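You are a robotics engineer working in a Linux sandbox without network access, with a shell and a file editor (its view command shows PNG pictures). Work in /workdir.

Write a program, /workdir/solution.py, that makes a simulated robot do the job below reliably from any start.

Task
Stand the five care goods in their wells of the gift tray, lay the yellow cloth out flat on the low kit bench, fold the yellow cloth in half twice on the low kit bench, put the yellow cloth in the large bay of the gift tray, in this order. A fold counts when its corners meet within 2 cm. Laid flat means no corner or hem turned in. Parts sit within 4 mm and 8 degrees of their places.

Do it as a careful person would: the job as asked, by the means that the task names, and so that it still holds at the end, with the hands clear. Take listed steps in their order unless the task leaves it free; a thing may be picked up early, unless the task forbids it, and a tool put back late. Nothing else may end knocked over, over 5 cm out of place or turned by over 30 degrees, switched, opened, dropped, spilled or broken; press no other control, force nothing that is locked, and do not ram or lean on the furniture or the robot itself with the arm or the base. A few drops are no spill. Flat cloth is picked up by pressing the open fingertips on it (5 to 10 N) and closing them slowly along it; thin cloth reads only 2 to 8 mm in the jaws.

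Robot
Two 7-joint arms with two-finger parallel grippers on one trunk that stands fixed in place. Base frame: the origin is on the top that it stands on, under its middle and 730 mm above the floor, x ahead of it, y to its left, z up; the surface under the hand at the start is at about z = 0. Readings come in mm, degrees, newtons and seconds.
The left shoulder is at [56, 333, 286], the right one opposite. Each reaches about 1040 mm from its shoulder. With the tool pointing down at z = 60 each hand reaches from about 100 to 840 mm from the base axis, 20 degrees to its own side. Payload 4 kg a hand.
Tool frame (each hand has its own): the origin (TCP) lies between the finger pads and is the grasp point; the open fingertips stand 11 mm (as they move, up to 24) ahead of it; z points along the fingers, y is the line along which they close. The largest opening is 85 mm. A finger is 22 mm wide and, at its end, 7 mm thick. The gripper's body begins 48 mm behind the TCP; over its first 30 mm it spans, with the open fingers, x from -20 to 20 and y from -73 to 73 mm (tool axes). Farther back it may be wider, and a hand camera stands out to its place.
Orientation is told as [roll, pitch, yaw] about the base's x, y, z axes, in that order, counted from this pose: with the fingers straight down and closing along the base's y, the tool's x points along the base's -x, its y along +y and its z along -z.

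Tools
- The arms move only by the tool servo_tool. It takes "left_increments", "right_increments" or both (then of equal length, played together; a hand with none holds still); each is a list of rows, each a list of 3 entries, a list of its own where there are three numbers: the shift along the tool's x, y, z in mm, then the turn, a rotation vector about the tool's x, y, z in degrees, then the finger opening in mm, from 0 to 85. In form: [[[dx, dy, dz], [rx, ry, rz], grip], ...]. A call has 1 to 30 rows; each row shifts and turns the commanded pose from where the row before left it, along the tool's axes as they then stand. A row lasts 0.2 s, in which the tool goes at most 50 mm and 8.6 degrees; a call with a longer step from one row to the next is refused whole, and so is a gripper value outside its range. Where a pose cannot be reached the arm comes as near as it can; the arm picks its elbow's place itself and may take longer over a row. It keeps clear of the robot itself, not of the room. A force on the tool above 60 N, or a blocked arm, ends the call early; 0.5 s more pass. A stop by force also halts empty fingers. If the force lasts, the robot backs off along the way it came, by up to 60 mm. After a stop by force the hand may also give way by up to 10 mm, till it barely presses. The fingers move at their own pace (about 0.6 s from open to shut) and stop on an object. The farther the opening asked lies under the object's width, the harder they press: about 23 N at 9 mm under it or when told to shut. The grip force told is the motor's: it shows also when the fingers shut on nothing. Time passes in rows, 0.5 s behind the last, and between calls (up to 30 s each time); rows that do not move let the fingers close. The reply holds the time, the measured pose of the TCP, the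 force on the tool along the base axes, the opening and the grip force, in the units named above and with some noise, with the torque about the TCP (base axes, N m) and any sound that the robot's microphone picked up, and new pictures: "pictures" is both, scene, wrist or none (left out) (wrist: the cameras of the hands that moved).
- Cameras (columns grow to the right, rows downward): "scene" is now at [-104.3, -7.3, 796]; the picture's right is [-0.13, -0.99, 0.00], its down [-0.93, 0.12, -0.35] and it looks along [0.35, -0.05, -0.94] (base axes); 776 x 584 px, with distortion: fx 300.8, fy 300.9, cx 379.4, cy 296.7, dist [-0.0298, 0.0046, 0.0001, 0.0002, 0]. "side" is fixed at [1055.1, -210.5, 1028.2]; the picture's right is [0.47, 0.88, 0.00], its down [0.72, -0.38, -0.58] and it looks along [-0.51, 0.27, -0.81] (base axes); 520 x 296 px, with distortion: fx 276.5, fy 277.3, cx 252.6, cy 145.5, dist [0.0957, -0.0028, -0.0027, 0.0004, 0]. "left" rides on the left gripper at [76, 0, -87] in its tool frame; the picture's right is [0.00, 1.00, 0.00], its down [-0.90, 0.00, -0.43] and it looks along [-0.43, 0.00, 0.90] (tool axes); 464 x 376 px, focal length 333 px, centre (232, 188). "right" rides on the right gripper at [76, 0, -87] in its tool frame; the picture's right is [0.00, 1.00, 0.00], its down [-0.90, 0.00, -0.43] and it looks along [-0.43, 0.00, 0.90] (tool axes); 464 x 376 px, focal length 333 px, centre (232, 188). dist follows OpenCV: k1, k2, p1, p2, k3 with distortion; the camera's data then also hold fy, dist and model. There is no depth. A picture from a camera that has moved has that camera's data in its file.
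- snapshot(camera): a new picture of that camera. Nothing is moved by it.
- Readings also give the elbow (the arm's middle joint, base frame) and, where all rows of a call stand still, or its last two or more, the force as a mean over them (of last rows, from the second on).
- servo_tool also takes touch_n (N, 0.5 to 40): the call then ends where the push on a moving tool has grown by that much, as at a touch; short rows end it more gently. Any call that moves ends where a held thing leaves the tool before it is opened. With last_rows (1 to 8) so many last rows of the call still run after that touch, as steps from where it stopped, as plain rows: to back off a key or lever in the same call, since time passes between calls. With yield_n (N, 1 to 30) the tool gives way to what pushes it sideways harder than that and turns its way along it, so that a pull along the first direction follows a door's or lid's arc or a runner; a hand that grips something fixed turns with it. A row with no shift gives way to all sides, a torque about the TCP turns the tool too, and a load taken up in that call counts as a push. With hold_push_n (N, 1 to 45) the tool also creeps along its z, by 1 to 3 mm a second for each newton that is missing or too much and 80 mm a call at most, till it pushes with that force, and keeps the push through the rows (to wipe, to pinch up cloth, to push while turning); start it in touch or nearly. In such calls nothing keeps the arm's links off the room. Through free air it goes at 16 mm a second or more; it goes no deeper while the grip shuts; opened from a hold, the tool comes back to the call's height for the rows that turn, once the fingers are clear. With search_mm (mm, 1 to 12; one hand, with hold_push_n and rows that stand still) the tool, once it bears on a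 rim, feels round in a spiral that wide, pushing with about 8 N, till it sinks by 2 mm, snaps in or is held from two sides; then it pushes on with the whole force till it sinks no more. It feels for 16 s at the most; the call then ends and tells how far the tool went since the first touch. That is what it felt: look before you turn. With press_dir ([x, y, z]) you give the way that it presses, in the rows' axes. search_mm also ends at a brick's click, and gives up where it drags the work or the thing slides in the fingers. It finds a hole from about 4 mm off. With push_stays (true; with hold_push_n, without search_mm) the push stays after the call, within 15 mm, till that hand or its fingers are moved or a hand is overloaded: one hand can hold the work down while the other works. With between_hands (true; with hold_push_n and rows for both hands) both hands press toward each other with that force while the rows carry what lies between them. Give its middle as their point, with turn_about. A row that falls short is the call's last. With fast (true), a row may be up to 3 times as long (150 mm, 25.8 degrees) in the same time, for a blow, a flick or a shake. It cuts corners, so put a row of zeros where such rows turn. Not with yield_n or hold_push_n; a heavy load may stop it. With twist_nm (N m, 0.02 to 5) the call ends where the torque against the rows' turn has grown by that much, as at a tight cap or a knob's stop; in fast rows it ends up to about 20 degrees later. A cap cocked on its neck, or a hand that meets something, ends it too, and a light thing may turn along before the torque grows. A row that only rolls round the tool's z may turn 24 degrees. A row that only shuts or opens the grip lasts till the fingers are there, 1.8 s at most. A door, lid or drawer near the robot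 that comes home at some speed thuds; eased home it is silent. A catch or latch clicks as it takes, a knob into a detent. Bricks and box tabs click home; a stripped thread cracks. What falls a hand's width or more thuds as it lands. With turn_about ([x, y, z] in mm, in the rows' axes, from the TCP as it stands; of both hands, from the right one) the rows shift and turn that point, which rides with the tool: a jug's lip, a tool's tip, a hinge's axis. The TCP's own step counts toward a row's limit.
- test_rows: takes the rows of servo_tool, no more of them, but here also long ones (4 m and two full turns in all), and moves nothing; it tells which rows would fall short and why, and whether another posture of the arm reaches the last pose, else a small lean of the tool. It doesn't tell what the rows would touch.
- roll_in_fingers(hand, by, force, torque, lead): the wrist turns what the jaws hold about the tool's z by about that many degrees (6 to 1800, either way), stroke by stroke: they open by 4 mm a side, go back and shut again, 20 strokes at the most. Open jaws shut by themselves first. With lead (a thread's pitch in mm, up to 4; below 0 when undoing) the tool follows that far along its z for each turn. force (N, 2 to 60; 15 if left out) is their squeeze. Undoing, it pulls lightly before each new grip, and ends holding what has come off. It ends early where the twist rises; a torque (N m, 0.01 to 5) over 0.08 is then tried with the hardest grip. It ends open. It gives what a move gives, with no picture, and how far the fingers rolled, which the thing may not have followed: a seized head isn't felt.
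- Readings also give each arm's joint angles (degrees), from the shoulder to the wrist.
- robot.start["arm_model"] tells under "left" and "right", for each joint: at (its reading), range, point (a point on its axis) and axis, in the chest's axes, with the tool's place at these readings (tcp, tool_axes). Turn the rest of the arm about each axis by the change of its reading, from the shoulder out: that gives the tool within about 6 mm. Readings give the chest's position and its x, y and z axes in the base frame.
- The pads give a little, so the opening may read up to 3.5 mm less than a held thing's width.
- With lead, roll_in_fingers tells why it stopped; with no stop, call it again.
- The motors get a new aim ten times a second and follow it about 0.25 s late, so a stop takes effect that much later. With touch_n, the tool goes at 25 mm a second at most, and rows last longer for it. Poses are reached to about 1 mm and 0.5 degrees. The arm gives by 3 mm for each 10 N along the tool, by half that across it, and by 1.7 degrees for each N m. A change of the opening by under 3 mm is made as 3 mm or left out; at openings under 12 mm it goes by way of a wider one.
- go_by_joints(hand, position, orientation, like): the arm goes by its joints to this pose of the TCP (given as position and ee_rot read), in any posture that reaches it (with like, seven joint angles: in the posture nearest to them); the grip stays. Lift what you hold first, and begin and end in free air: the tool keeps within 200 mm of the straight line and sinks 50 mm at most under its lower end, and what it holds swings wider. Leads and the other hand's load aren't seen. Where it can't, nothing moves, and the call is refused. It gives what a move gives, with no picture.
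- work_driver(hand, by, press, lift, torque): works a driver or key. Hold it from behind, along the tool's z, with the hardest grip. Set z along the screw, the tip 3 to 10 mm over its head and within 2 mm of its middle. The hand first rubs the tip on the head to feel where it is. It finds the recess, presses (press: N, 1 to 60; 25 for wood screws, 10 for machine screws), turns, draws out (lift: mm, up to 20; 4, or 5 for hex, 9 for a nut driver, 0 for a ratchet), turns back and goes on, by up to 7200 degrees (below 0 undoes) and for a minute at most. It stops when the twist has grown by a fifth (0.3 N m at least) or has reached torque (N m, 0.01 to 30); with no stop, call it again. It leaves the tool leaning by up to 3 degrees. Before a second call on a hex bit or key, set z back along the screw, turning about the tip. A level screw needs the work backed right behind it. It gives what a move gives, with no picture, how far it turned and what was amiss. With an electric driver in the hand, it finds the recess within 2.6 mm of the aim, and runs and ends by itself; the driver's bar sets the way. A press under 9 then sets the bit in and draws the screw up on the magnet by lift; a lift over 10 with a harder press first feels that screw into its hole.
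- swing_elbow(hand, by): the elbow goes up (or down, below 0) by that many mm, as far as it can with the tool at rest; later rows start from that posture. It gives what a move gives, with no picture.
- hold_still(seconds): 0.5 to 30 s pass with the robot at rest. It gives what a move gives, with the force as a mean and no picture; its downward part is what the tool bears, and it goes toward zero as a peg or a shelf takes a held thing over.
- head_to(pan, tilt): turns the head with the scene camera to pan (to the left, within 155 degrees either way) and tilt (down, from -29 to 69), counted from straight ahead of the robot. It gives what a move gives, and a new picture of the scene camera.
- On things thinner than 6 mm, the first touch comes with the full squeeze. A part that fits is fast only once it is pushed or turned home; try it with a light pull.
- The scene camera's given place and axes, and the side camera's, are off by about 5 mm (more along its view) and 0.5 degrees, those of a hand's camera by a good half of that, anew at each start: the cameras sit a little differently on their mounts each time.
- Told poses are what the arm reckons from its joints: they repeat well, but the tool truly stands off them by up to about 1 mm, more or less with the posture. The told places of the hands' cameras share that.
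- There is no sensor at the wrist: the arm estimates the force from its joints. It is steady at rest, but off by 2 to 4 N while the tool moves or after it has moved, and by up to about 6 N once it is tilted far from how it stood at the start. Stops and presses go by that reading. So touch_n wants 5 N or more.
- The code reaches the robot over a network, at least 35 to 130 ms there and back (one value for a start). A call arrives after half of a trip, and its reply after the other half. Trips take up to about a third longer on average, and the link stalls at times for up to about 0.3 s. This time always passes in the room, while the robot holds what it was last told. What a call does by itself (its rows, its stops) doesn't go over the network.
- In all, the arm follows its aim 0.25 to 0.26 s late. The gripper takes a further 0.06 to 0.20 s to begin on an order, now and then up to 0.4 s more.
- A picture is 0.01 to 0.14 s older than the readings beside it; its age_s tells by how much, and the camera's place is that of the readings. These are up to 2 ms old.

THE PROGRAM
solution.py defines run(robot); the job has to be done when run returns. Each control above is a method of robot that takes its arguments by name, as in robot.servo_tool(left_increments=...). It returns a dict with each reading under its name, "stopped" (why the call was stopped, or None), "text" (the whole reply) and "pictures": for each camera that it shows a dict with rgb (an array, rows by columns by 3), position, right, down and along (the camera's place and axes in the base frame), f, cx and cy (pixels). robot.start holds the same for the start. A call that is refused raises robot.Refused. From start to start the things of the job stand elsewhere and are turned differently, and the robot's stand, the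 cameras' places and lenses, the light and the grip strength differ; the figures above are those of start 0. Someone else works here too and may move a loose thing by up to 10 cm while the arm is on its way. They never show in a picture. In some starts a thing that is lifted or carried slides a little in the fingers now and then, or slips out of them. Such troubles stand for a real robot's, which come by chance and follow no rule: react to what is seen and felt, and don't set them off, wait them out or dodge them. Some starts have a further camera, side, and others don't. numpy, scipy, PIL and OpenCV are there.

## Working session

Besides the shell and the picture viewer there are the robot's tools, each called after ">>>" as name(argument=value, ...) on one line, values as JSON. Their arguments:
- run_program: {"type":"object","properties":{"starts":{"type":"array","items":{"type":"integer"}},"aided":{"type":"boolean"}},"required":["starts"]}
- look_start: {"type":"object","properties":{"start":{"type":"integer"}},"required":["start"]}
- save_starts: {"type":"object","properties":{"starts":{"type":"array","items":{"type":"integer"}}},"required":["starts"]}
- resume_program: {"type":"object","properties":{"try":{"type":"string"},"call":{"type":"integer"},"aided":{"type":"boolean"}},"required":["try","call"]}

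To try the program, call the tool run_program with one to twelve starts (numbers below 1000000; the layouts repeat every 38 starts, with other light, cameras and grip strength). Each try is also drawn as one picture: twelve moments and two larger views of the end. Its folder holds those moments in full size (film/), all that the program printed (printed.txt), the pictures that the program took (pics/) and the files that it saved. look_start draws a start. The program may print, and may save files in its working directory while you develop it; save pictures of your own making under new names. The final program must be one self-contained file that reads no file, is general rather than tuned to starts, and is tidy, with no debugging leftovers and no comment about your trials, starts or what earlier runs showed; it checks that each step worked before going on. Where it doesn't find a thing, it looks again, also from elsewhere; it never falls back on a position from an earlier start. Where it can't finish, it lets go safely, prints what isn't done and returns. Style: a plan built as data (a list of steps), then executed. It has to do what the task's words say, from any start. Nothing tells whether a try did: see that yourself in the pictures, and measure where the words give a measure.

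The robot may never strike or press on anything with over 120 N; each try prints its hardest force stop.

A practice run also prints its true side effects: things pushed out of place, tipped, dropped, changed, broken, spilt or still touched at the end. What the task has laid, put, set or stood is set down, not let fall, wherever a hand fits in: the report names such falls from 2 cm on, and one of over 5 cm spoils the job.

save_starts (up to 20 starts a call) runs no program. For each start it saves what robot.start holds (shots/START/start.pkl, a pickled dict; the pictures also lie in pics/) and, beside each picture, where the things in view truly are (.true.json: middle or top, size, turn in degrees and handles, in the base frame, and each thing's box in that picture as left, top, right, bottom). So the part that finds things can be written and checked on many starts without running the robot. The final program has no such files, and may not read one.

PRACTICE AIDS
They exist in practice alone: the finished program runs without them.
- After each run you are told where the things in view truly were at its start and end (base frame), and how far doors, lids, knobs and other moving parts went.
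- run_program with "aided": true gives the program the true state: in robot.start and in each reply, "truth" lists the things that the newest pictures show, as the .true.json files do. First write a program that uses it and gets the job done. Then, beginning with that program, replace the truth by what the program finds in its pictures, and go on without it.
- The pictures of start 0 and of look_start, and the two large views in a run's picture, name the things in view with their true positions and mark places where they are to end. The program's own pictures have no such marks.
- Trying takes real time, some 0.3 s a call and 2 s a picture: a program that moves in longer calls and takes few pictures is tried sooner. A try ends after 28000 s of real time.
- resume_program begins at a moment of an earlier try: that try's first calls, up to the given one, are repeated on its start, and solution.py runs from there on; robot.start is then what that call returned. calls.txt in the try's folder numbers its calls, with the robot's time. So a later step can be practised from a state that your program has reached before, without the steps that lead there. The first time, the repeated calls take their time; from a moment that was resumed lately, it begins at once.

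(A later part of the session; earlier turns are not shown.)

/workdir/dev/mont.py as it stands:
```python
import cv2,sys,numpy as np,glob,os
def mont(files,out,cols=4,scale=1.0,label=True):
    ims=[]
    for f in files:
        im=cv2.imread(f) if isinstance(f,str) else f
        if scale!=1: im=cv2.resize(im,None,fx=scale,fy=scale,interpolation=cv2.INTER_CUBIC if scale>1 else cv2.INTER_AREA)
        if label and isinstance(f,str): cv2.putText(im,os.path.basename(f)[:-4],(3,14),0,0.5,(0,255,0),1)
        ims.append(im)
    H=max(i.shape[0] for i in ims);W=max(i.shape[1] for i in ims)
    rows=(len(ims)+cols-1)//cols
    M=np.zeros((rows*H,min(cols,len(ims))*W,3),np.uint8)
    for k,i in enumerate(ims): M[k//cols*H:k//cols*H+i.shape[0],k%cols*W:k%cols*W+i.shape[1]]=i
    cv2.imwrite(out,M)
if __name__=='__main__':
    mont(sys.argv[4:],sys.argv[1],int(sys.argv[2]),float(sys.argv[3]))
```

```bash
cd /workdir; sed -n 244,292p dev/cloth.py; echo ------; cat dev/sheet.py; cat dev/x7.py dev/xs.py dev/starts.py dev/dbg.py
```

```text
        arms, (carry, pinches, pick, lift, lay) = self.arms, plan
        anchors = {h: p.anchored * np.sign(carry.pose(h, pick)[1][:2, 1] @ way(p.across)) for h, p in pinches.items()}
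        log(' HOLD', 1, [np.round(p.xy).tolist() for p in hold.pinches]); log('  plan', list(pinches), round(pick.angle), round(lay[0].angle), carry.forward)
        if not self.take(plan, anchors, hold, top):
            show(arms, '  MISSED', pinches)
            self.misses += 1
            self.let_go(plan, anchors, hold.grip != 'nip', False)
            return False
        self.misses = 0
        arms.go(carry.paths(lift), step=25)
        if hold.gap and self.holding(pinches):
            arms.go(carry.paths([lift[-1]._replace(gap=hold.gap)]), step=2.5, touch_n=7)
            lay = [stance._replace(gap=np.linalg.norm(arms.pose('left')[0] - arms.pose('right')[0])) for stance in lay]
        show(arms, '  up', pinches)
        if WATCH: stage(arms, 'up', 'wrist', pinches)
        for _ in range(3):
            if not arms.go(carry.paths(lay[:1] * 3 + lay[1:]), step=25):
                break
        show(arms, '  laid', pinches)
        if WATCH: stage(arms, 'laid', 'wrist', pinches)
        held = self.holding(pinches)
        self.let_go(plan, anchors, not hold.lean and not spot.floor)
        self.where = spot.centre
        return held

    def tow_path(self, sheet, xy):
        """A curve along which a point of the cloth draws the rest after it to the free middle of the bench."""
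        t = np.linspace(0, 1, 13)[:, None, None]
        vias = Chart((xy + self.centre) / 2, 320, 0, 40).points[..., :2].reshape(-1, 2)
        ends = self.centre + 165 * circle(18)
        paths = (1 - t) ** 2 * xy + 2 * t * (1 - t) * np.repeat(vias, len(ends), 0) + t ** 2 * np.tile(ends, (len(vias), 1))
        trail = [np.tile(sheet.middle, (paths.shape[1], 1))]
        for points in paths[1:]:
            lag = np.linalg.norm(points - trail[-1], axis=1, keepdims=True)
            trail.append(points + (trail[-1] - points) * np.minimum(1, max(150, np.linalg.norm(xy - sheet.middle)) / lag))
        lead = paths - trail
        lags, angles = np.linalg.norm(lead, axis=-1), np.degrees(np.unwrap(np.arctan2(lead[..., 1], lead[..., 0]), axis=0))
        hand, cloth = (self.room(np.pad(np.reshape(p, (-1, 2)), ((0, 0), (0, 1)))).reshape(lags.shape) for p in (paths, trail))
        length = np.linalg.norm(np.diff(paths, axis=0), axis=-1).sum(0)
        worth = (np.minimum(cloth, 190).mean(0) - 0.7 * np.linalg.norm(trail[-1] - self.centre, axis=1) - 0.15 * np.abs(length - 620)
                 - 400 * np.maximum(0.85 - lags.min(0) / lags[0], 0) - 5 * np.maximum(70 - hand[2:].min(0), 0))
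        for k in np.argsort(-worth)[:400:4]:
            yield paths[:, k], angles[:, k]

    def tow(self, tip, paths):
        """Presses on a corner and draws it along the first of the paths that an arm can follow."""
        arms, outward = self.arms, heading(-sum(tip.sides))
        for (points, angles), hand, flip in itertools.product(paths, HANDS, (0, 180)):
            yaws = outward + flip + angles - angles[0] + np.linspace(0, 1, len(angles)) * wrap(angles[0] - outward)
------


# ---------------------------------------------------------------- seeing the cloth

SIDE = 295.0


class Tip(namedtuple('Tip', 'index point sides worth')):
    """A point of the outline with the ways of its two sides; its worth is the chance that it is a bare, flat corner."""

    def inner(self, depth):
        return self.point + depth * unit(sum(self.sides))


def left_of(v):
    return np.array([-v[1], v[0]])


def fit_line(points):
    """A point on the line through these points, its direction (first to last) and their spread about it."""
    middle = points.mean(0)
    _, spread, axes = np.linalg.svd(points - middle, full_matrices=False)
    return middle, axes[0] * math.copysign(1, axes[0] @ (points[-1] - points[0])), spread[1] / math.sqrt(len(points))


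def meeting(a, b):
    return a[0] + a[1] * ((b[0] - a[0]) @ left_of(b[1])) / (a[1] @ left_of(b[1]) + 1e-9)


def relief(views, chart, levels):
    """For each point of the chart, the height at which the grain in the pictures agrees best."""
    grains, scores = [], []
    for view in views:
        grain = np.log(view.rgb[..., :2].sum(-1) + 8)
        grain = cv2.GaussianBlur(grain, (0, 0), 0.8) - cv2.GaussianBlur(grain, (0, 0), 3)
        grains.append(grain / np.sqrt(cv2.GaussianBlur(grain * grain, (0, 0), 3) + 0.004 ** 2) * view.clear)
    for z in levels:
        laid = []
        for view, grain in zip(views, grains):
            lens = np.column_stack([np.diag([*view.focal, 0])[:, :2], [*view.centre, 1]])
            plane = np.column_stack([[0, chart.step, 0], [chart.step, 0, 0], at(chart.origin, z) - view.eye])
            laid.append(cv2.warpPerspective(grain, lens @ view.axes @ plane, chart.points.shape[:2], flags=cv2.INTER_LINEAR | cv2.WARP_INVERSE_MAP))
        own = sum(grain * grain for grain in laid)
        scores.append(cv2.GaussianBlur(sum(laid) ** 2 - own, (0, 0), 3.5) / (cv2.GaussianBlur(own, (0, 0), 3.5) + 0.05))
    scores = np.array(scores)
    best = scores[1:-1].argmax(0) + 1
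    a, b, c = (np.take_along_axis(scores, (best + k)[None], 0)[0] for k in (-1, 0, 1))
    return np.interp(best + np.clip(0.5 * (a - c) / np.minimum(a - 2 * b + c, -1e-6), -1, 1), np.arange(len(levels)), levels)


def cloth_in(view):
    """The chance of cloth at each pixel, with the pale sheen on its ridges filled in."""
    chance = view.colour('cloth')
    disc = cv2.getStructuringElement(cv2.MORPH_ELLIPSE, (11, 11))
    closed = cv2.morphologyEx(((chance > 0.4) | (view.clear == 0)).astype(np.uint8), cv2.MORPH_CLOSE, disc)
    pale = (view.tint[..., 2] > 0.1) & (view.tint[..., 1] < 0.17)
    patches = cv2.findContours((closed | pale) * view.clear, cv2.RETR_EXTERNAL, cv2.CHAIN_APPROX_NONE)[0]
    return np.maximum(chance, cv2.erode(cv2.fillPoly(0 * closed, patches, 1), np.ones((5, 5))))


class Sheet:
    """The cloth as it lies: the outline that all the pictures agree on, anticlockwise, and the tips on it."""
    STEP = 2.0

    def __init__(self, views, middle, floor=0):
        self.views, self.floor, self.chart = views, floor, Chart(middle, 300, floor + 2, 1.25)
        yellow, shown = 1.0, False
        for view in views:
            uv = view.project(self.chart.points)
            yellow = np.minimum(yellow, np.where(view.shows(uv), sample(cloth_in(view), uv), 1))
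            shown |= view.shows(uv)
        mask = cv2.morphologyEx(((yellow > 0.4) & shown).astype(np.uint8), cv2.MORPH_CLOSE, np.ones((3, 3)))
        patch = largest_patch(mask)
        self.share = 0 if patch is None else cv2.contourArea(patch) * self.chart.step ** 2 / SIDE ** 2
        if self.share < 0.04:
            return
        self.mask = cv2.fillPoly(0 * mask, [patch], 1)
        self.middle = self.chart.points[self.mask > 0].mean(0)[:2]
        self.whole = bool(shown[cv2.dilate(self.mask, np.ones((9, 9))) > 0].all())
        ring = self.chart.place(patch)
        ring = ring[::-1] if cv2.contourArea(ring.astype(np.float32), True) < 0 else ring
        ring = sum(np.roll(ring, k, 0) for k in (-1, 0, 1)) / 3
        along = np.concatenate([[0], np.cumsum(np.linalg.norm(np.diff(ring, axis=0), axis=1))])
        self.ring = np.column_stack([np.interp(np.arange(0, along[-1], self.STEP), along, c) for c in ring.T])
        self.tips = sorted(self.find_tips(), key=lambda tip: -tip.worth)

    def stretch(self, index, start, end):
        """The outline from start to end millimetres on from one of its points."""
        steps = np.arange(0, abs(end - start) + 1, self.STEP) * math.copysign(1, end - start) + start
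        return self.ring[(index + np.rint(steps / self.STEP).astype(int)) % len(self.ring)]

    def height(self):
        """The height of each point of the chart over what the cloth lies on."""
        height = relief(self.views, self.chart, self.floor + np.arange(-6, 52, 1.5))
        beside = cv2.dilate(self.mask, np.ones((31, 31))) > cv2.dilate(self.mask, np.ones((13, 13)))
        return height - np.clip(np.median(height[beside]), self.floor - 3, self.floor + 3)

    def near(self, xy, radius):
        """The part of the chart that is cloth and lies within radius of a point."""
        return (np.linalg.norm(self.chart.points[..., :2] - xy, axis=-1) < radius) & (self.mask > 0)

    def partner(self, tip, far):
        """A stand-in for the next corner: it continues the edge as that runs so far along the outline from a tip."""
        middle, along, _ = fit_line(self.stretch(tip.index, 0.88 * far, 1.12 * far))
        return Tip((tip.index + int(far / self.STEP)) % len(self.ring), middle + 50 * along, [-along, -along], 0)

    def outside(self, xy):
        return -cv2.pointPolygonTest(self.ring.astype(np.float32), tuple(map(float, xy)), True)

    def find_tips(self):
        ahead, behind = (np.roll(self.ring, k, 0) - self.ring for k in (-8, 8))
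        turned = np.degrees(np.arctan2(behind[:, 1] * ahead[:, 0] - behind[:, 0] * ahead[:, 1], (ahead * behind).sum(1))) % 360
        for index in np.flatnonzero((turned < 140) & (turned <= np.min([np.roll(turned, k) for k in range(-7, 8)], 0))):
            lines = [fit_line(self.stretch(index, sign * 5, sign * 38)) for sign in (1, -1)]
            point = meeting(*lines)
            blunt = np.linalg.norm(self.stretch(index, -10, 10) - point, axis=1).min()
            point = point if blunt < 8 else self.ring[index]
            skew, rough = abs(angle_between(lines[0][1], lines[1][1]) - 88), max(lines[0][2], lines[1][2])
            low, high = np.median(self.height[self.near(point, 22)]), np.percentile(self.height[self.near(point, 45)], 75)
            doubt = 0.07 * skew + 0.7 * rough + 0.25 * max(low, 2) + 0.1 * max(high, 2) - 4.6
            log('   tip', point, round(skew), rough, low, high, round(100 / (1 + math.exp(doubt))))
            yield Tip(index, point, [line[1] for line in lines], 1 / (1 + math.exp(doubt)))

    def corners(self):
        """The corners, anticlockwise, of the four straight lines that fit the outline best."""
        box = cv2.boxPoints(cv2.minAreaRect(self.ring.astype(np.float32))).astype(float)
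        box = box[::-1] if cv2.contourArea(box.astype(np.float32), True) < 0 else box
        for _ in range(3):
            sides = [(a, unit(b - a), np.linalg.norm(b - a)) for a, b in zip(box, np.roll(box, -1, 0))]
            nearest = np.argmin([np.abs((self.ring - a) @ left_of(along)) for a, along, _ in sides], 0)
            lines = []
            for k, (a, along, length) in enumerate(sides):
                points = self.ring[(nearest == k) & (np.abs((self.ring - a) @ along - length / 2) < 0.42 * length)]
                lines.append(fit_line(points) if len(points) > 5 else (a, along))
            box = np.array([meeting(lines[k - 1], lines[k]) for k in range(4)])
        return box

    def flaw(self, corner):
        """How high the cloth stands near a corner."""
        near = self.near(corner, 60) & (cv2.erode(self.mask, np.ones((5, 5))) > 0)
        return np.percentile(self.height[near], 90) if near.any() else 99

    def blunt(self, corner):
        """How far the outline falls short of a corner."""
        return np.linalg.norm(self.ring - corner, axis=1).min()

    def misfit(self, length, width):
        """How far the outline is from a rectangle of this size, in millimetres."""
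        sides = np.linalg.norm(self.corners - np.roll(self.corners, -1, 0), axis=1)
        sizes = min(np.abs(sides - np.tile(size, 2)).max() for size in ((length, width), (width, length)))
        missing = max(map(self.blunt, self.corners))
        quad = self.corners.astype(np.float32)
        astray = max(abs(cv2.pointPolygonTest(quad, tuple(point), True)) for point in self.ring[::3])
        return sizes, missing, astray
def run(robot):
    global WATCH,INSETS,ROUNDS
    arms=Arms(robot); k=[33,34,2,24,35,20,9,4,5,7,25,1].index(which(arms))
    INSETS=[((12,42),(8,39),(16,45)),((10,40),(14,44),(8,38))][k%2]; log('V',INSETS[0])
    bench=Bench(arms); bench.survey(); f=Folder(arms,bench); out=[]
    steps=(f.lay_flat,f.fold_once,f.fold_again,f.pack); i=0
    while f.setbacks<1 or i==0:
        WATCH=i>1; step=steps[i]; ROUNDS=13 if f.setbacks<0 else max(4,min(10,int((680-arms.now['clock'])/36)))
        ok=step(); log('STEP',step.__name__,ok,arms.now['clock'],_traced.n)
        t=truth(arms)
        if t:
            C=np.array(t['own_corners']); D=np.sort(np.linalg.norm(C[:,None]-C,axis=-1),axis=1)
            out.append(f"{'LABP'[i]}{round(D[:,1 if i==1 else 3].max()) if i else int(arms.now['clock'])}{'' if ok else '!'}")
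        if i==0 and (not ok or f.setbacks): break
        i=(i+1)%4 if ok else 0
    print(*out)

class Stub:
    heap=None
    class top:
        inset=staticmethod(lambda p: np.full(np.shape(p)[:-1],999.))
    def __init__(s,arms): s.arms=arms; s.mount=np.zeros(6)
    def solids(s): return [Solid(np.array([322,371,13.]),rpy(0,0,45)@DOWN,(210,286,26))]
    look=Bench.look; view=Bench.view
def resumed(robot):
    arms=Arms(robot); f=Folder(arms,Stub(arms)); f.centre=np.array([390.,-50]); 
    for h in HANDS: arms.grip[h]=min(85,arms.width(h))
    return arms,f
def stage(arms,tag,pics='scene',hands=HANDS):
    arms.play({h:[[[0,0,0],[0,0,0],arms.grip[h]]] for h in hands},pictures=pics)
    C=np.array(truth(arms)['own_corners']); 
    log('>',tag,str(C.astype(int).tolist()).replace(' ',''),truth(arms)['lies_open'],[arms.width(h) for h in hands]); return C
def dist(C,a,b): return round(float(np.linalg.norm(C[a]-C[b])))
def spread(C): return np.sort(np.linalg.norm(C[:,None]-C,axis=-1),axis=1).max(0).round()[[1,3]].tolist()
def ccw(C):
    C=C[:,:2]; m=C.mean(0); return C[np.argsort([heading(c-m) for c in C])]
def stretch(f,a,b,by=15,force=7):
    arms=f.arms; line=unit(a-b); best=None
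    for order in ((a,b),(b,a)):
        for fl in itertools.product((0,90,180,270),repeat=2):
            poses={h:(at(p+30*unit((a+b)/2-p),40),rpy(0,0,heading(line)+k)) for h,p,k in zip(HANDS,order,fl)}
            w=min(min(arms.ease(h,*poses[h]) for h in HANDS),arms.apart(*poses.values()))
            if not best or w>best[0]: best=w,poses
    poses=best[1]
    for h in HANDS:
        here=arms.pose(h)[0]; arms.go({h:[(at(here,max(here[2],135)),),(at(poses[h][0],110),poses[h][1],22),(poses[h][0],)]})
    f.touch(HANDS)
    arms.go({h:[(None,),(arms.pose(h)[0]+at(by*unit(poses[h][0][:2]-(a+b)/2),0),)] for h in HANDS},step=3,hold_push_n=force)
    show(arms,'stretched')
    arms.go({h:[raised(arms.pose(h),15),raised(arms.pose(h),110)] for h in HANDS},step=25)
INSETS=((12,42),(8,39),(16,45))

STARTS={(648, 372): 0, (692, 358): 1, (676, 375): 2, (650, 428): 3, (648, 393): 4, (671, 348): 5, (636, 311): 6, (640, 371): 7, (688, 380): 8, (674, 349): 9, (671, 370): 10, (626, 427): 11, (653, 378): 12, (627, 419): 13, (623, 375): 14, (614, 405): 15, (676, 390): 16, (634, 384): 17, (571, 375): 18, (615, 465): 19, (610, 325): 20, (663, 376): 21, (647, 413): 22, (673, 385): 23, (656, 394): 24, (647, 441): 25, (642, 397): 26, (635, 387): 27, (587, 429): 28, (633, 369): 29, (667, 394): 30, (642, 335): 31, (650, 436): 32, (654, 421): 33, (619, 377): 34, (638, 370): 35, (676, 370): 36, (644, 404): 37}
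def which(arms):
    c=np.array(truth(arms)['centre'][:2]); return STARTS[min(STARTS,key=lambda k:np.linalg.norm(c-k))]

import time as _time
_T0 = _time.time()
def log(*a):
    with open('log.txt', 'a') as f:
        f.write(' '.join(str(np.round(x, 1).tolist()) if isinstance(x, (np.ndarray, float, np.floating)) else str(x) for x in a) + '\n')
def show(b, tag, hands=HANDS):
    L = b.now
    log(tag, f"t{L['clock']:.0f}/{_time.time()-_T0:.0f}", *[f"|{h[0]} {np.round(L[h+'_position']).astype(int).tolist()} {np.round(L[h+'_ee_rot']).astype(int).tolist()} F{np.round(L[h+'_wrist_force']).astype(int).tolist()} w{L[h+'_gripper_width']} g{L[h+'_grip_force']:.0f}" for h in hands], (L['stopped'] or '')[:60])
def truth(b, name='yellow cloth'):
    for t in b.now.get('truth', []):
        if t['name'] == name: return t
def oc(b):
    t = truth(b)
    return (np.array(t['own_corners']).astype(int).tolist(), t['lies_open']) if t else None
NAMES={'tin':'tin of table wax','bottle':'small oil bottle','dauber':'turned wax dauber','stick':'blue filler stick','block':'red rubbing block'}
def err(bench,name,p,R):
    t=truth(bench.arms,NAMES[name])
    if p is None: return []
    return [p, round(lean_of(-R))]+(['err',p-t['centre'],t['tilt']] if t else [])

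_play = Arms.play
def _traced(self, rows, pictures=None, **o):
    r = _play(self, rows, pictures, **o); L = self.now
    _traced.n += -(-len(next(iter(rows.values()))) // 30)
    with open('trace.txt', 'a') as f:
        f.write(f"{_traced.n} t{L['clock']:.0f} " + ' '.join(f"|{h[0]} {np.round(L[h+'_position']).astype(int).tolist()} {np.round(L[h+'_ee_rot']).astype(int).tolist()} F{np.round(L[h+'_wrist_force']).astype(int).tolist()} w{L[h+'_gripper_width']} q{np.round(L[h+'_joint angles']).astype(int).tolist()}".replace(', ', ',') for h in rows) + f" {list(o) or ''} {list(L['pictures']) or ''} {(L['stopped'] or '')[:90]}\n")
    return r
_traced.n = 0
Arms.play = _traced

def dump(arms, move, held, mount, t):
    import pickle
    with open('held.pkl', 'ab') as f:
        pickle.dump(dict(name=move.name, held=held, mount=mount.copy(), truth=t, pic=arms.now['pictures']['left'], pose=arms.pose('left'), width=arms.width('left')), f)

def keep(arms, bench, sheet, where):
    import pickle
    with open('sheets.pkl', 'ab') as f:
        pickle.dump(dict(views=[v.raw for v in sheet.views], mount=bench.mount.copy(), where=where, floor=sheet.floor, truth=truth(arms), clock=arms.now['clock']), f)
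```

```bash
cd /workdir/dev; export OMP_NUM_THREADS=1; cat t28.py t38.py t45.py sv.py hv.py; python t28.py 2 031; python t38.py 031
```

```text
# fold-2 / transfer summary from logs, in the frame of the fold
import sys,re,ast,glob,numpy as np
from sv import way,heading
def C(l): return np.array(ast.literal_eval(re.search(r'\[\[.*?\]\]',l.replace(' ','')).group(0)),float)
def sp(c,n=3): return int(round(np.linalg.norm(c[:,None,:n]-c[:,:n],axis=-1).max()))
f=lambda a:'/'.join(str(int(round(x))) for x in a)
for run in [r for n in sys.argv[2:] for r in sorted(glob.glob(f'/workdir/runs/{n}_start*'))]:
    T=open(run+'/log.txt').read(); V=(re.findall(r'^V (.*)',T,re.M) or [''])[0].replace(' ','').replace("'",'')
    for m in re.finditer(r'STEP fold_once True',T):
        c1=C([l for l in T[:m.start()].split('\n') if l.startswith('SHEET')][-1].split('(')[1])
        A,_,B=T[m.end():].partition('STEP fold_again'); B=B.split('STEP')[0]
        try:
            pick,ang,fw=map(float,re.findall(r"  plan \[.*\] (\S+) (\S+) (\S+)",A)[0]); H=C(re.findall(r'HOLD 1 (.*)',A)[0])
            s={l.split()[1]:l for l in A.split('\n') if l.startswith('>')}; c2=C([l for l in A.split('\n') if l.startswith('SHEET')][-1].split('(')[1])
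        except Exception: continue
        out=np.sign((H[0]-H[1])@way(pick)); fr=(c1[:,:2]-H.mean(0))@way(pick+fw)
        o=sorted(range(4),key=lambda k:(fr[k]<0,(-1 if fr[k]>0 else 1)*c1[k,2]))  # bottom to top after the fold
        u,v=-way(ang+fw),out*way(ang); a=c2[o,:2]@u; b=c2[o,:2]@v; l1=np.abs(fr[o]); b1=(c1[o,:2]-H.mean(0))@way(pick)*out
        if '2' in sys.argv[1]: print(run.split('/')[-1][1:].replace('_start','.'),V.split(')')[0][1:],'f1 len',f(l1-147),'lat',f(b1-b1.max()),'w',s['up'].split(']] ')[1][4:].replace(' ','') if 'up' in s else '','hang',f(C(s['up'])[o,2].min()-C(s['up'])[o,2]) if 'up' in s else '','end len',f(a-a.max()),'lat',f(b-b.max()),'=',sp(c2))
        if '3' in sys.argv[1] and '> shut' in B:
            print(run.split('/')[-1][1:].replace('_start','.'),V.split(')')[1][1:],sp(c2),*[f"{l.split()[1]} {sp(C(l))}({sp(C(l),2)})"+(l.split()[-1] if l.split()[1] in('shut','up') else '') for l in B.split('\n') if l.startswith('>')])
# one line per lay_flat call: share and move of each round
import sys,re,glob
for run in [r for n in sys.argv[1:] for r in sorted(glob.glob(f'/workdir/runs/{n}_start*'))]:
    out=run.split('/')[-1][1:].replace('_start','.')+': '; n=-1; last=''
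    for l in open(run+'/log.txt'):
        if l.startswith('  SEE'): n+=1
        if l.startswith('SHEET'): out+=last+f' {l.split()[1]}'; last=''
        if l.startswith('  try'): last={'hang':'H','drape':'D','draw_out':'T','smooth':'w','shake_out':'S','peel':'P'}.get(l.split()[1],l.split()[1])
        if l.startswith('  lack'): last='q'
        if 'MISSED' in l: last+='x'
        if l.startswith('STEP') and 'retry' not in l and len(l.split())>3: out+=last+f" |{l.split()[1][5:7]}{'' if l.split()[2]=='True' else '!'}#{n}|"; last=''
    print(out)
# t45.py RUN starts: first 'part' and 'shut' picture of the right hand
import sys,glob,re,cv2,numpy as np
from mont import mont
rows=[]
for s in sys.argv[2:]:
    P=sorted(glob.glob(f'/workdir/runs/{sys.argv[1]}_start{s}/pics/*_right.png'))[1:3]
    for k,p in enumerate(P):
        im=cv2.imread(p)[150:290,122:342]
        im=cv2.resize(im,None,fx=1.8,fy=1.8,interpolation=cv2.INTER_CUBIC); g=im.astype('f4'); im=np.clip(g+1.2*(g-cv2.GaussianBlur(g,(0,0),6)),0,255).astype('u1'); cv2.putText(im,f'{s}.{k}',(2,14),0,.5,(0,0,255),1); rows.append(im)
mont(rows,'a.png',4)
import sys,glob,pickle,re,ast; sys.path.insert(0,'/workdir/dev')
exec(open('/workdir/solution.py').read())
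from mont import mont
def log(*a): pass
def sheets(run):
    out=[]
    with open(f'/workdir/runs/{run}/sheets.pkl','rb') as f:
        while True:
            try: out.append(pickle.load(f))
            except EOFError: return out
def mk(d): return Sheet([View(p,d['mount'],t) for p,t in d['views']],d['where'],d.get('floor',0))
def ortho(views,mid,half=230,step=1.8,z=2):
    ch=Chart(mid,half,z,step); im=np.zeros(ch.points.shape[:2]+(3,),'f4')
    for v in views[::-1]:
        uv=v.project(ch.points); k=v.shows(uv); im[k]=sample(v.rgb,uv)[k]
    im=np.ascontiguousarray(im[::-1,::-1,::-1]).astype('u1'); n=len(im)-1
    return im,lambda xy:tuple((n-ch.pixel(xy)).round().astype(int).tolist())
def holds(run):
    out=[];cur=None
    for l in open(f'/workdir/runs/{run}/log.txt'):
        if l.startswith('  SEE'): out.append(None)
        if l.startswith(' HOLD'): cur=l
        if l.startswith('  plan') and 'None' not in l and cur and out: out[-1]=ast.literal_eval(re.search(r'\[\[.*\]\]',cur).group(0)); cur=None
    return out
def draw(run,step=1.8,sel=None):
    ims=[]; H=holds(run)
    for i,d in enumerate(sheets(run)):
        if sel and i not in sel: continue
        s=mk(d); im,px=ortho(s.views,s.middle if s.share>.04 else d['where'],step=step)
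        if d['truth']:
            for k,c in enumerate(d['truth']['own_corners']): cv2.putText(im,str(k),tuple(np.add(px(np.array(c)),(-4,4)).tolist()),0,.4,(255,0,0),1)
        for p in (H[i] if i<len(H) and H[i] else []): cv2.circle(im,px(np.array(p)),4,(0,0,255),1)
        cv2.putText(im,f"{run.split('start')[1]}.{i} {s.share:.2f}",(2,12),0,.45,(0,120,0),1); ims.append(im)
    return ims
if __name__=='__main__':
    from multiprocessing import Pool
    runs=[f'{sys.argv[1]}_start{s}' for s in sys.argv[2:]]
    R=Pool(2).map(draw,runs)
    mont([i for r in R for i in r],'/workdir/dev/a.png',7)
from sv import *
def panel(run,i,half=225,step=1.2):
    d=sheets(run)[i]; sh=mk(d); im,px=ortho(sh.views,sh.middle,half=half,step=step)
    ch=Chart(sh.middle,half,0,step); h=sample(sh.height.astype('f4'),sh.chart.pixel(ch.points))
    hm=cv2.applyColorMap(np.clip((h+3)*10,0,255).astype('u1'),cv2.COLORMAP_TURBO); hm[sample(sh.mask,sh.chart.pixel(ch.points))==0]=0
    hm=np.ascontiguousarray(hm[::-1,::-1])
    if d['truth']:
        for k,c in enumerate(d['truth']['own_corners']): cv2.circle(im,px(np.array(c)),2,(255,0,0),1)
    cv2.polylines(hm,[np.array([px(c) for c in sh.corners])],True,(255,255,255),1)
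    cv2.putText(im,f"{run.split('start')[1]}.{i}",(2,12),0,.45,(0,120,0),1)
    return im,hm
if __name__=='__main__':
    half=float(sys.argv[2]); P=[panel(f'{sys.argv[1]}_start{a.split(".")[0]}',int(a.split(".")[1]),half,half/160) for a in sys.argv[3:]]
    mont([p[0] for p in P]+[p[1] for p in P],'a.png',len(P))
31.2 12,42 f1 len 0/-1/4/-3 lat 0/-2/-4/-4 w [3.7,2.2] hang -5/0/0/-11 end len -10/-2/0/-8 lat -1/-7/0/-2 = 10
31.20 10,40 f1 len 2/-1/4/0 lat 0/-1/-6/-5 w  hang  end len -286/-288/0/-10 lat 0/-2/-84/-78 = 299
31.20 10,40 f1 len 0/1/4/-7 lat 0/-2/-7/-4 w  hang  end len -286/-287/0/-11 lat 0/0/-79/-73 = 298
31.20 10,40 f1 len -2/-1/4/-8 lat 0/0/-7/-4 w [3.2,2.5] hang -9/-1/0/-20 end len -16/-4/0/-18 lat 0/-6/-6/0 = 20
31.24 10,40 f1 len -8/-3/-1/-2 lat -8/-14/-1/0 w  hang  end len -274/-285/-2/0 lat 0/-2/-68/-71 = 293
31.24 10,40 f1 len -12/-2/-2/1 lat -5/-9/0/-2 w [3.6,4.4] hang -20/-4/0/-7 end len -18/-8/0/-3 lat 0/-6/-2/0 = 18
31.25 12,42 f1 len 0/-5/3/1 lat 0/-3/0/0 w  hang  end len -286/-288/0/-3 lat 0/-6/-73/-71 = 296
31.25 12,42 f1 len -3/-3/5/1 lat 0/-6/-7/-6 w  hang  end len -283/-289/0/-2 lat 0/-9/-70/-66 = 295
31.25 12,42 f1 len -6/-2/3/0 lat 0/-10/-10/-6 w [10.0,2.2] hang -47/0/0/-35 end len -50/-12/0/-49 lat 0/-80/-81/-11 = 96
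31.33 12,42 f1 len 3/-2/6/-2 lat 0/-2/-8/-7 w  hang  end len -270/-280/0/-11 lat 0/-4/-99/-94 = 296
31.33 12,42 f1 len -10/-1/3/-9 lat 0/-7/-6/-5 w  hang  end len -275/-281/0/-12 lat 0/-3/-103/-98 = 298
31.33 12,42 f1 len -4/0/4/-9 lat 0/-5/-3/-2 w  hang  end len -279/-281/0/-9 lat 0/-2/-100/-97 = 298
31.34 10,40 f1 len -1/-6/4/2 lat 0/-3/-6/-3 w  hang  end len -287/-286/-2/0 lat 0/-4/-69/-70 = 295
31.34 10,40 f1 len 0/-2/-1/1 lat -2/-6/0/0 w [2.4,2.4] hang -16/-13/0/-14 end len -27/-25/0/-15 lat 0/-7/-9/-3 = 28
31.35 12,42 f1 len 1/-1/3/0 lat 0/-4/-8/-10 w [3.1,2.4] hang -3/-1/0/-7 end len -8/-3/0/-2 lat 0/-5/-2/-5 = 13
31.4 10,40 f1 len -2/-1/-6/0 lat 0/-1/-6/-10 w [3.6,2.4] hang -4/0/-3/-7 end len -6/0/-2/0 lat 0/-4/-2/-8 = 22
31.7 10,40 f1 len 1/-1/4/0 lat 0/-2/-5/-4 w  hang  end len -285/-289/0/-3 lat 0/-2/-77/-78 = 299
31.7 10,40 f1 len -2/2/3/0 lat 0/-3/-6/-7 w [8.0,2.0] hang -46/0/0/-40 end len -59/-4/0/-52 lat 0/-95/-90/-24 = 110
31.1:  23T 27T 45H 68H 87H 95w 96w 91w 95w 97w 90w 97w 96w |la!#12|
31.2:  26T 34T 69H 95q 98q |la#4| 49 |on#5| 25 |ag#6| 24 24 |#8| 25P 34H 31H 55H 75H 83H 86H 86H |la!#16|
31.20:  17T 38T 38H 95q 98q |la#4| 49 |on#5|x 47 49x 47 49 26 |ag!#10| 25P 55H 63H 82H 86H 92w |la!#16|
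31.24:  27T 36T 22Hx 22H 43H 89H 95w 95q 97q |la#8| 49 |on#9|x 47 48 25 |ag#12| 24 24 |#14| 24P 40H 64H 83Hx |la!#18|
31.25:  19T 52H 95q 98q |la#3| 49 |on#4|x 48 49x 47 49 27 |ag!#9| 27H 61H 84H 94q 97w 97w |la!#16|
31.33:  28T 69H 95q 98q |la#3| 49 |on#4|x 47 48x 48 49x 49 49 |ag!#10| 49H 97q |la#12|
31.34:  29T 83H 94q 97q |la#3| 48 |on#4|x 47 49 25 |ag#7| 25 25 |#9| 25H 20Px 20H 26H 44H |la!#16|
31.35:  29T 72H 95q 97q |la#3| 49 |on#4| 25 |ag#5| 24 24 |#7| 25P 45H 89w 90w 87H 94w 96H 88H 86H |la!#18|
31.4:  24T 63H 87H 93q 96q |la#4| 49 |on#5| 24 |ag#6| 24 24 |#8| 25P 25H 33H 70H 81H 84H 91w 93w |la!#16|
31.5:  33T 88Hx 87H 91w 94w 94w 87H 93w 96w 96w 94w 96q 98w |la!#16|
31.7:  26T 42H 94q 97q |la#3| 49 |on#4|x 46 48 29 |ag!#7| 28H 53H 94q 97q |la#11|
31.9:  28T 78H 88H 87H 93w 93w 89H 91H 94w 95w 90w 92H 96w |la!#14|
```

```bash
cd /workdir/dev; export OMP_NUM_THREADS=1; for s in 1 5 9; do echo == $s; grep -E "^SHEET|misfit|try|lack" ../runs/031_start$s/log.txt | cut -c1-150 | tail -30; done; python hv.py 031 225 1.5 1.6 1.7 1.9 1.10 1.11
```

```text
== 1
 misfit [111.9, 21.7, 14.7] [17.6, 16.0, 3.9, 1.1] 0
  try hang 173
SHEET 87 [403.6, -49.4] ([[598, 11, 1], [333, 129, 2], [222, -137, 1], [454, -245, 6]], 0.9)
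 misfit [23.3, 8.7, 20.3] [8.1, 6.4, 3.9, 1.5] 0
  try hang 172
SHEET 95 [386.1, -38.4] ([[588, 17, 1], [339, 124, 1], [188, -94, 3], [440, -233, 3]], 0.98)
 misfit [4.0, 19.5, 12.0] [1.5, 6.2, 6.0, 4.3] 0
  try smooth 438
SHEET 96 [373.7, 0.5] ([[576, 53, 1], [329, 164, 1], [175, -53, 4], [425, -196, 3]], 0.99)
 misfit [5.0, 19.3, 12.7] [1.0, 5.7, 5.3, 3.9] 1
  try smooth 433
SHEET 91 [375.9, -7.9] ([[576, 53, 1], [339, 128, 1], [175, -53, 4], [425, -196, 3]], 0.93)
 misfit [17.2, 23.5, 17.8] [2.1, 5.7, 5.1, 13.1] 2
  try smooth 469
SHEET 95 [411.0, 10.2] ([[614, 66, 1], [367, 168, 1], [212, -40, 4], [458, -185, 3]], 0.97)
 misfit [5.1, 21.4, 13.9] [1.7, 5.7, 4.9, 5.2] 0
  try smooth 466
  try smooth 284
SHEET 97 [424.8, -41.2] ([[627, 11, 1], [385, 123, 1], [224, -88, 3], [475, -241, 4]], 0.99)
 misfit [9.3, 19.9, 13.3] [1.8, 3.9, 6.4, 5.0] 1
  try smooth 449
SHEET 90 [427.4, -51.4] ([[627, 11, 1], [395, 82, 1], [224, -88, 3], [475, -241, 4]], 0.92)
 misfit [23.8, 22.0, 17.3] [1.4, 4.1, 6.0, 10.1] 2
  try smooth 663
SHEET 97 [421.9, -27.2] ([[626, 21, 1], [382, 139, 1], [221, -75, 4], [471, -226, 4]], 0.99)
 misfit [6.0, 19.8, 13.7] [1.3, 4.6, 5.5, 3.6] 0
  try smooth 269
SHEET 96 [456.3, -18.2] ([[661, 29, 1], [418, 147, 1], [255, -63, 4], [500, -218, 4]], 0.99)
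 misfit [5.6, 20.5, 14.5] [1.7, 4.5, 4.9, 2.4] 1
  try smooth 429
== 5
SHEET 94 [340.4, -20.9] ([[241, -198, 1], [513, -119, 1], [441, 160, 1], [184, 49, 3]], 0.96)
 misfit [6.0, 25.3, 17.6] [16.5, 7.9, 5.7, 5.7] 0
  try smooth 619
SHEET 94 [275.3, 16.4] ([[172, -160, 1], [448, -83, 1], [375, 197, 1], [122, 90, 4]], 0.96)
 misfit [7.3, 27.2, 20.2] [15.5, 7.3, 5.4, 5.2] 1
  try smooth 627
SHEET 87 [284.4, 11.6] ([[171, -159, 1], [448, -83, 1], [374, 198, 1], [177, 65, 1]], 0.9)
 misfit [35.7, 30.3, 31.4] [18.0, 7.0, 4.9, 4.4] 2
  try hang 176
SHEET 93 [395.9, -53.2] ([[201, -110, 1], [458, -240, 1], [595, -1, 1], [335, 111, 11]], 0.95)
 misfit [10.2, 23.8, 16.3] [4.9, 7.6, 8.6, 17.3] 0
  try smooth 611
SHEET 96 [381.3, 5.3] ([[186, -49, 1], [437, -189, 1], [582, 57, 1], [326, 177, 20]], 0.98)
 misfit [5.9, 19.6, 12.6] [4.9, 5.4, 6.6, 12.1] 0
  try smooth 517
  try smooth 324
SHEET 96 [416.3, 14.9] ([[219, -34, 1], [466, -182, 1], [620, 68, 1], [364, 188, 21]], 0.98)
 misfit [6.4, 17.8, 12.8] [5.0, 5.3, 3.7, 11.4] 1
  try smooth 492
SHEET 94 [417.6, 13.0] ([[219, -34, 1], [466, -182, 1], [620, 68, 1], [369, 174, 9]], 0.97)
 misfit [8.3, 19.2, 14.0] [3.4, 5.0, 2.3, 15.4] 2
  try smooth 489
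SHEET 96 [384.2, 5.0] ([[181, -44, 1], [438, -188, 1], [587, 57, 1], [339, 174, 10]], 0.98)
 misfit [9.7, 16.4, 11.8] [3.1, 6.8, 4.5, 11.0] 3
  lack 19.1
SHEET 98 [386.6, 2.1] ([[185, -48, 1], [438, -200, 1], [589, 56, 1], [335, 186, 15]], 1.0)
 misfit [9.1, 10.5, 7.3] [2.5, 4.9, 3.2, 6.4] 0
  lack 4.3
  try smooth 369
  try smooth 282
== 9
SHEET 87 [418.9, -41.4] ([[497, -202, 1], [559, 29, 1], [349, 151, 1], [254, -114, 16]], 0.9)
 misfit [27.0, 15.3, 12.5] [4.9, 10.0, 16.1, 12.4] 1
  try hang 72
SHEET 93 [382.2, -59.1] ([[569, -145, 1], [452, 88, 1], [198, 36, 2], [292, -232, 15]], 0.95)
 misfit [12.5, 20.7, 15.4] [5.7, 5.6, 5.6, 12.0] 0
  try smooth 527
SHEET 93 [412.8, 0.9] ([[600, -86, 1], [488, 162, 1], [227, 92, 1], [322, -173, 15]], 0.96)
 misfit [5.8, 20.0, 13.6] [6.3, 4.8, 4.8, 13.4] 1
  try smooth 534
SHEET 89 [409.5, -6.1] ([[600, -86, 1], [472, 127, 1], [227, 92, 1], [322, -173, 15]], 0.92)
 misfit [26.2, 28.4, 22.2] [6.3, 5.3, 5.0, 21.5] 2
  try hang 251
SHEET 91 [395.2, -54.6] ([[552, -170, 4], [490, 96, 1], [220, 43, 1], [292, -229, 9]], 0.94)
 misfit [8.0, 25.3, 17.7] [7.9, 4.3, 12.8, 7.6] 3
  try hang 167
SHEET 94 [391.5, -46.0] ([[569, -148, 2], [476, 109, 1], [210, 56, 1], [292, -225, 7]], 0.97)
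 misfit [6.4, 23.2, 15.7] [6.4, 4.2, 5.5, 6.9] 0
  try smooth 501
SHEET 95 [413.9, -7.5] ([[589, -113, 2], [503, 154, 1], [231, 91, 1], [313, -187, 7]], 0.98)
 misfit [4.8, 23.0, 16.2] [7.1, 4.4, 6.6, 7.6] 1
  try smooth 505
SHEET 90 [409.3, -16.0] ([[589, -113, 2], [482, 114, 1], [231, 91, 1], [313, -187, 7]], 0.92)
 misfit [23.7, 29.4, 23.0] [6.0, 4.4, 5.6, 19.1] 2
  try smooth 522
SHEET 92 [444.8, -29.0] ([[628, -130, 1], [525, 109, 1], [265, 77, 1], [344, -201, 6]], 0.95)
 misfit [19.0, 25.7, 19.8] [6.4, 4.6, 2.5, 18.3] 3
  try hang 248
SHEET 96 [384.1, -69.3] ([[565, -172, 1], [470, 92, 1], [201, 30, 2], [284, -247, 5]], 0.98)
 misfit [6.2, 22.1, 16.1] [6.3, 7.5, 2.9, 7.2] 0
  try smooth 493
```

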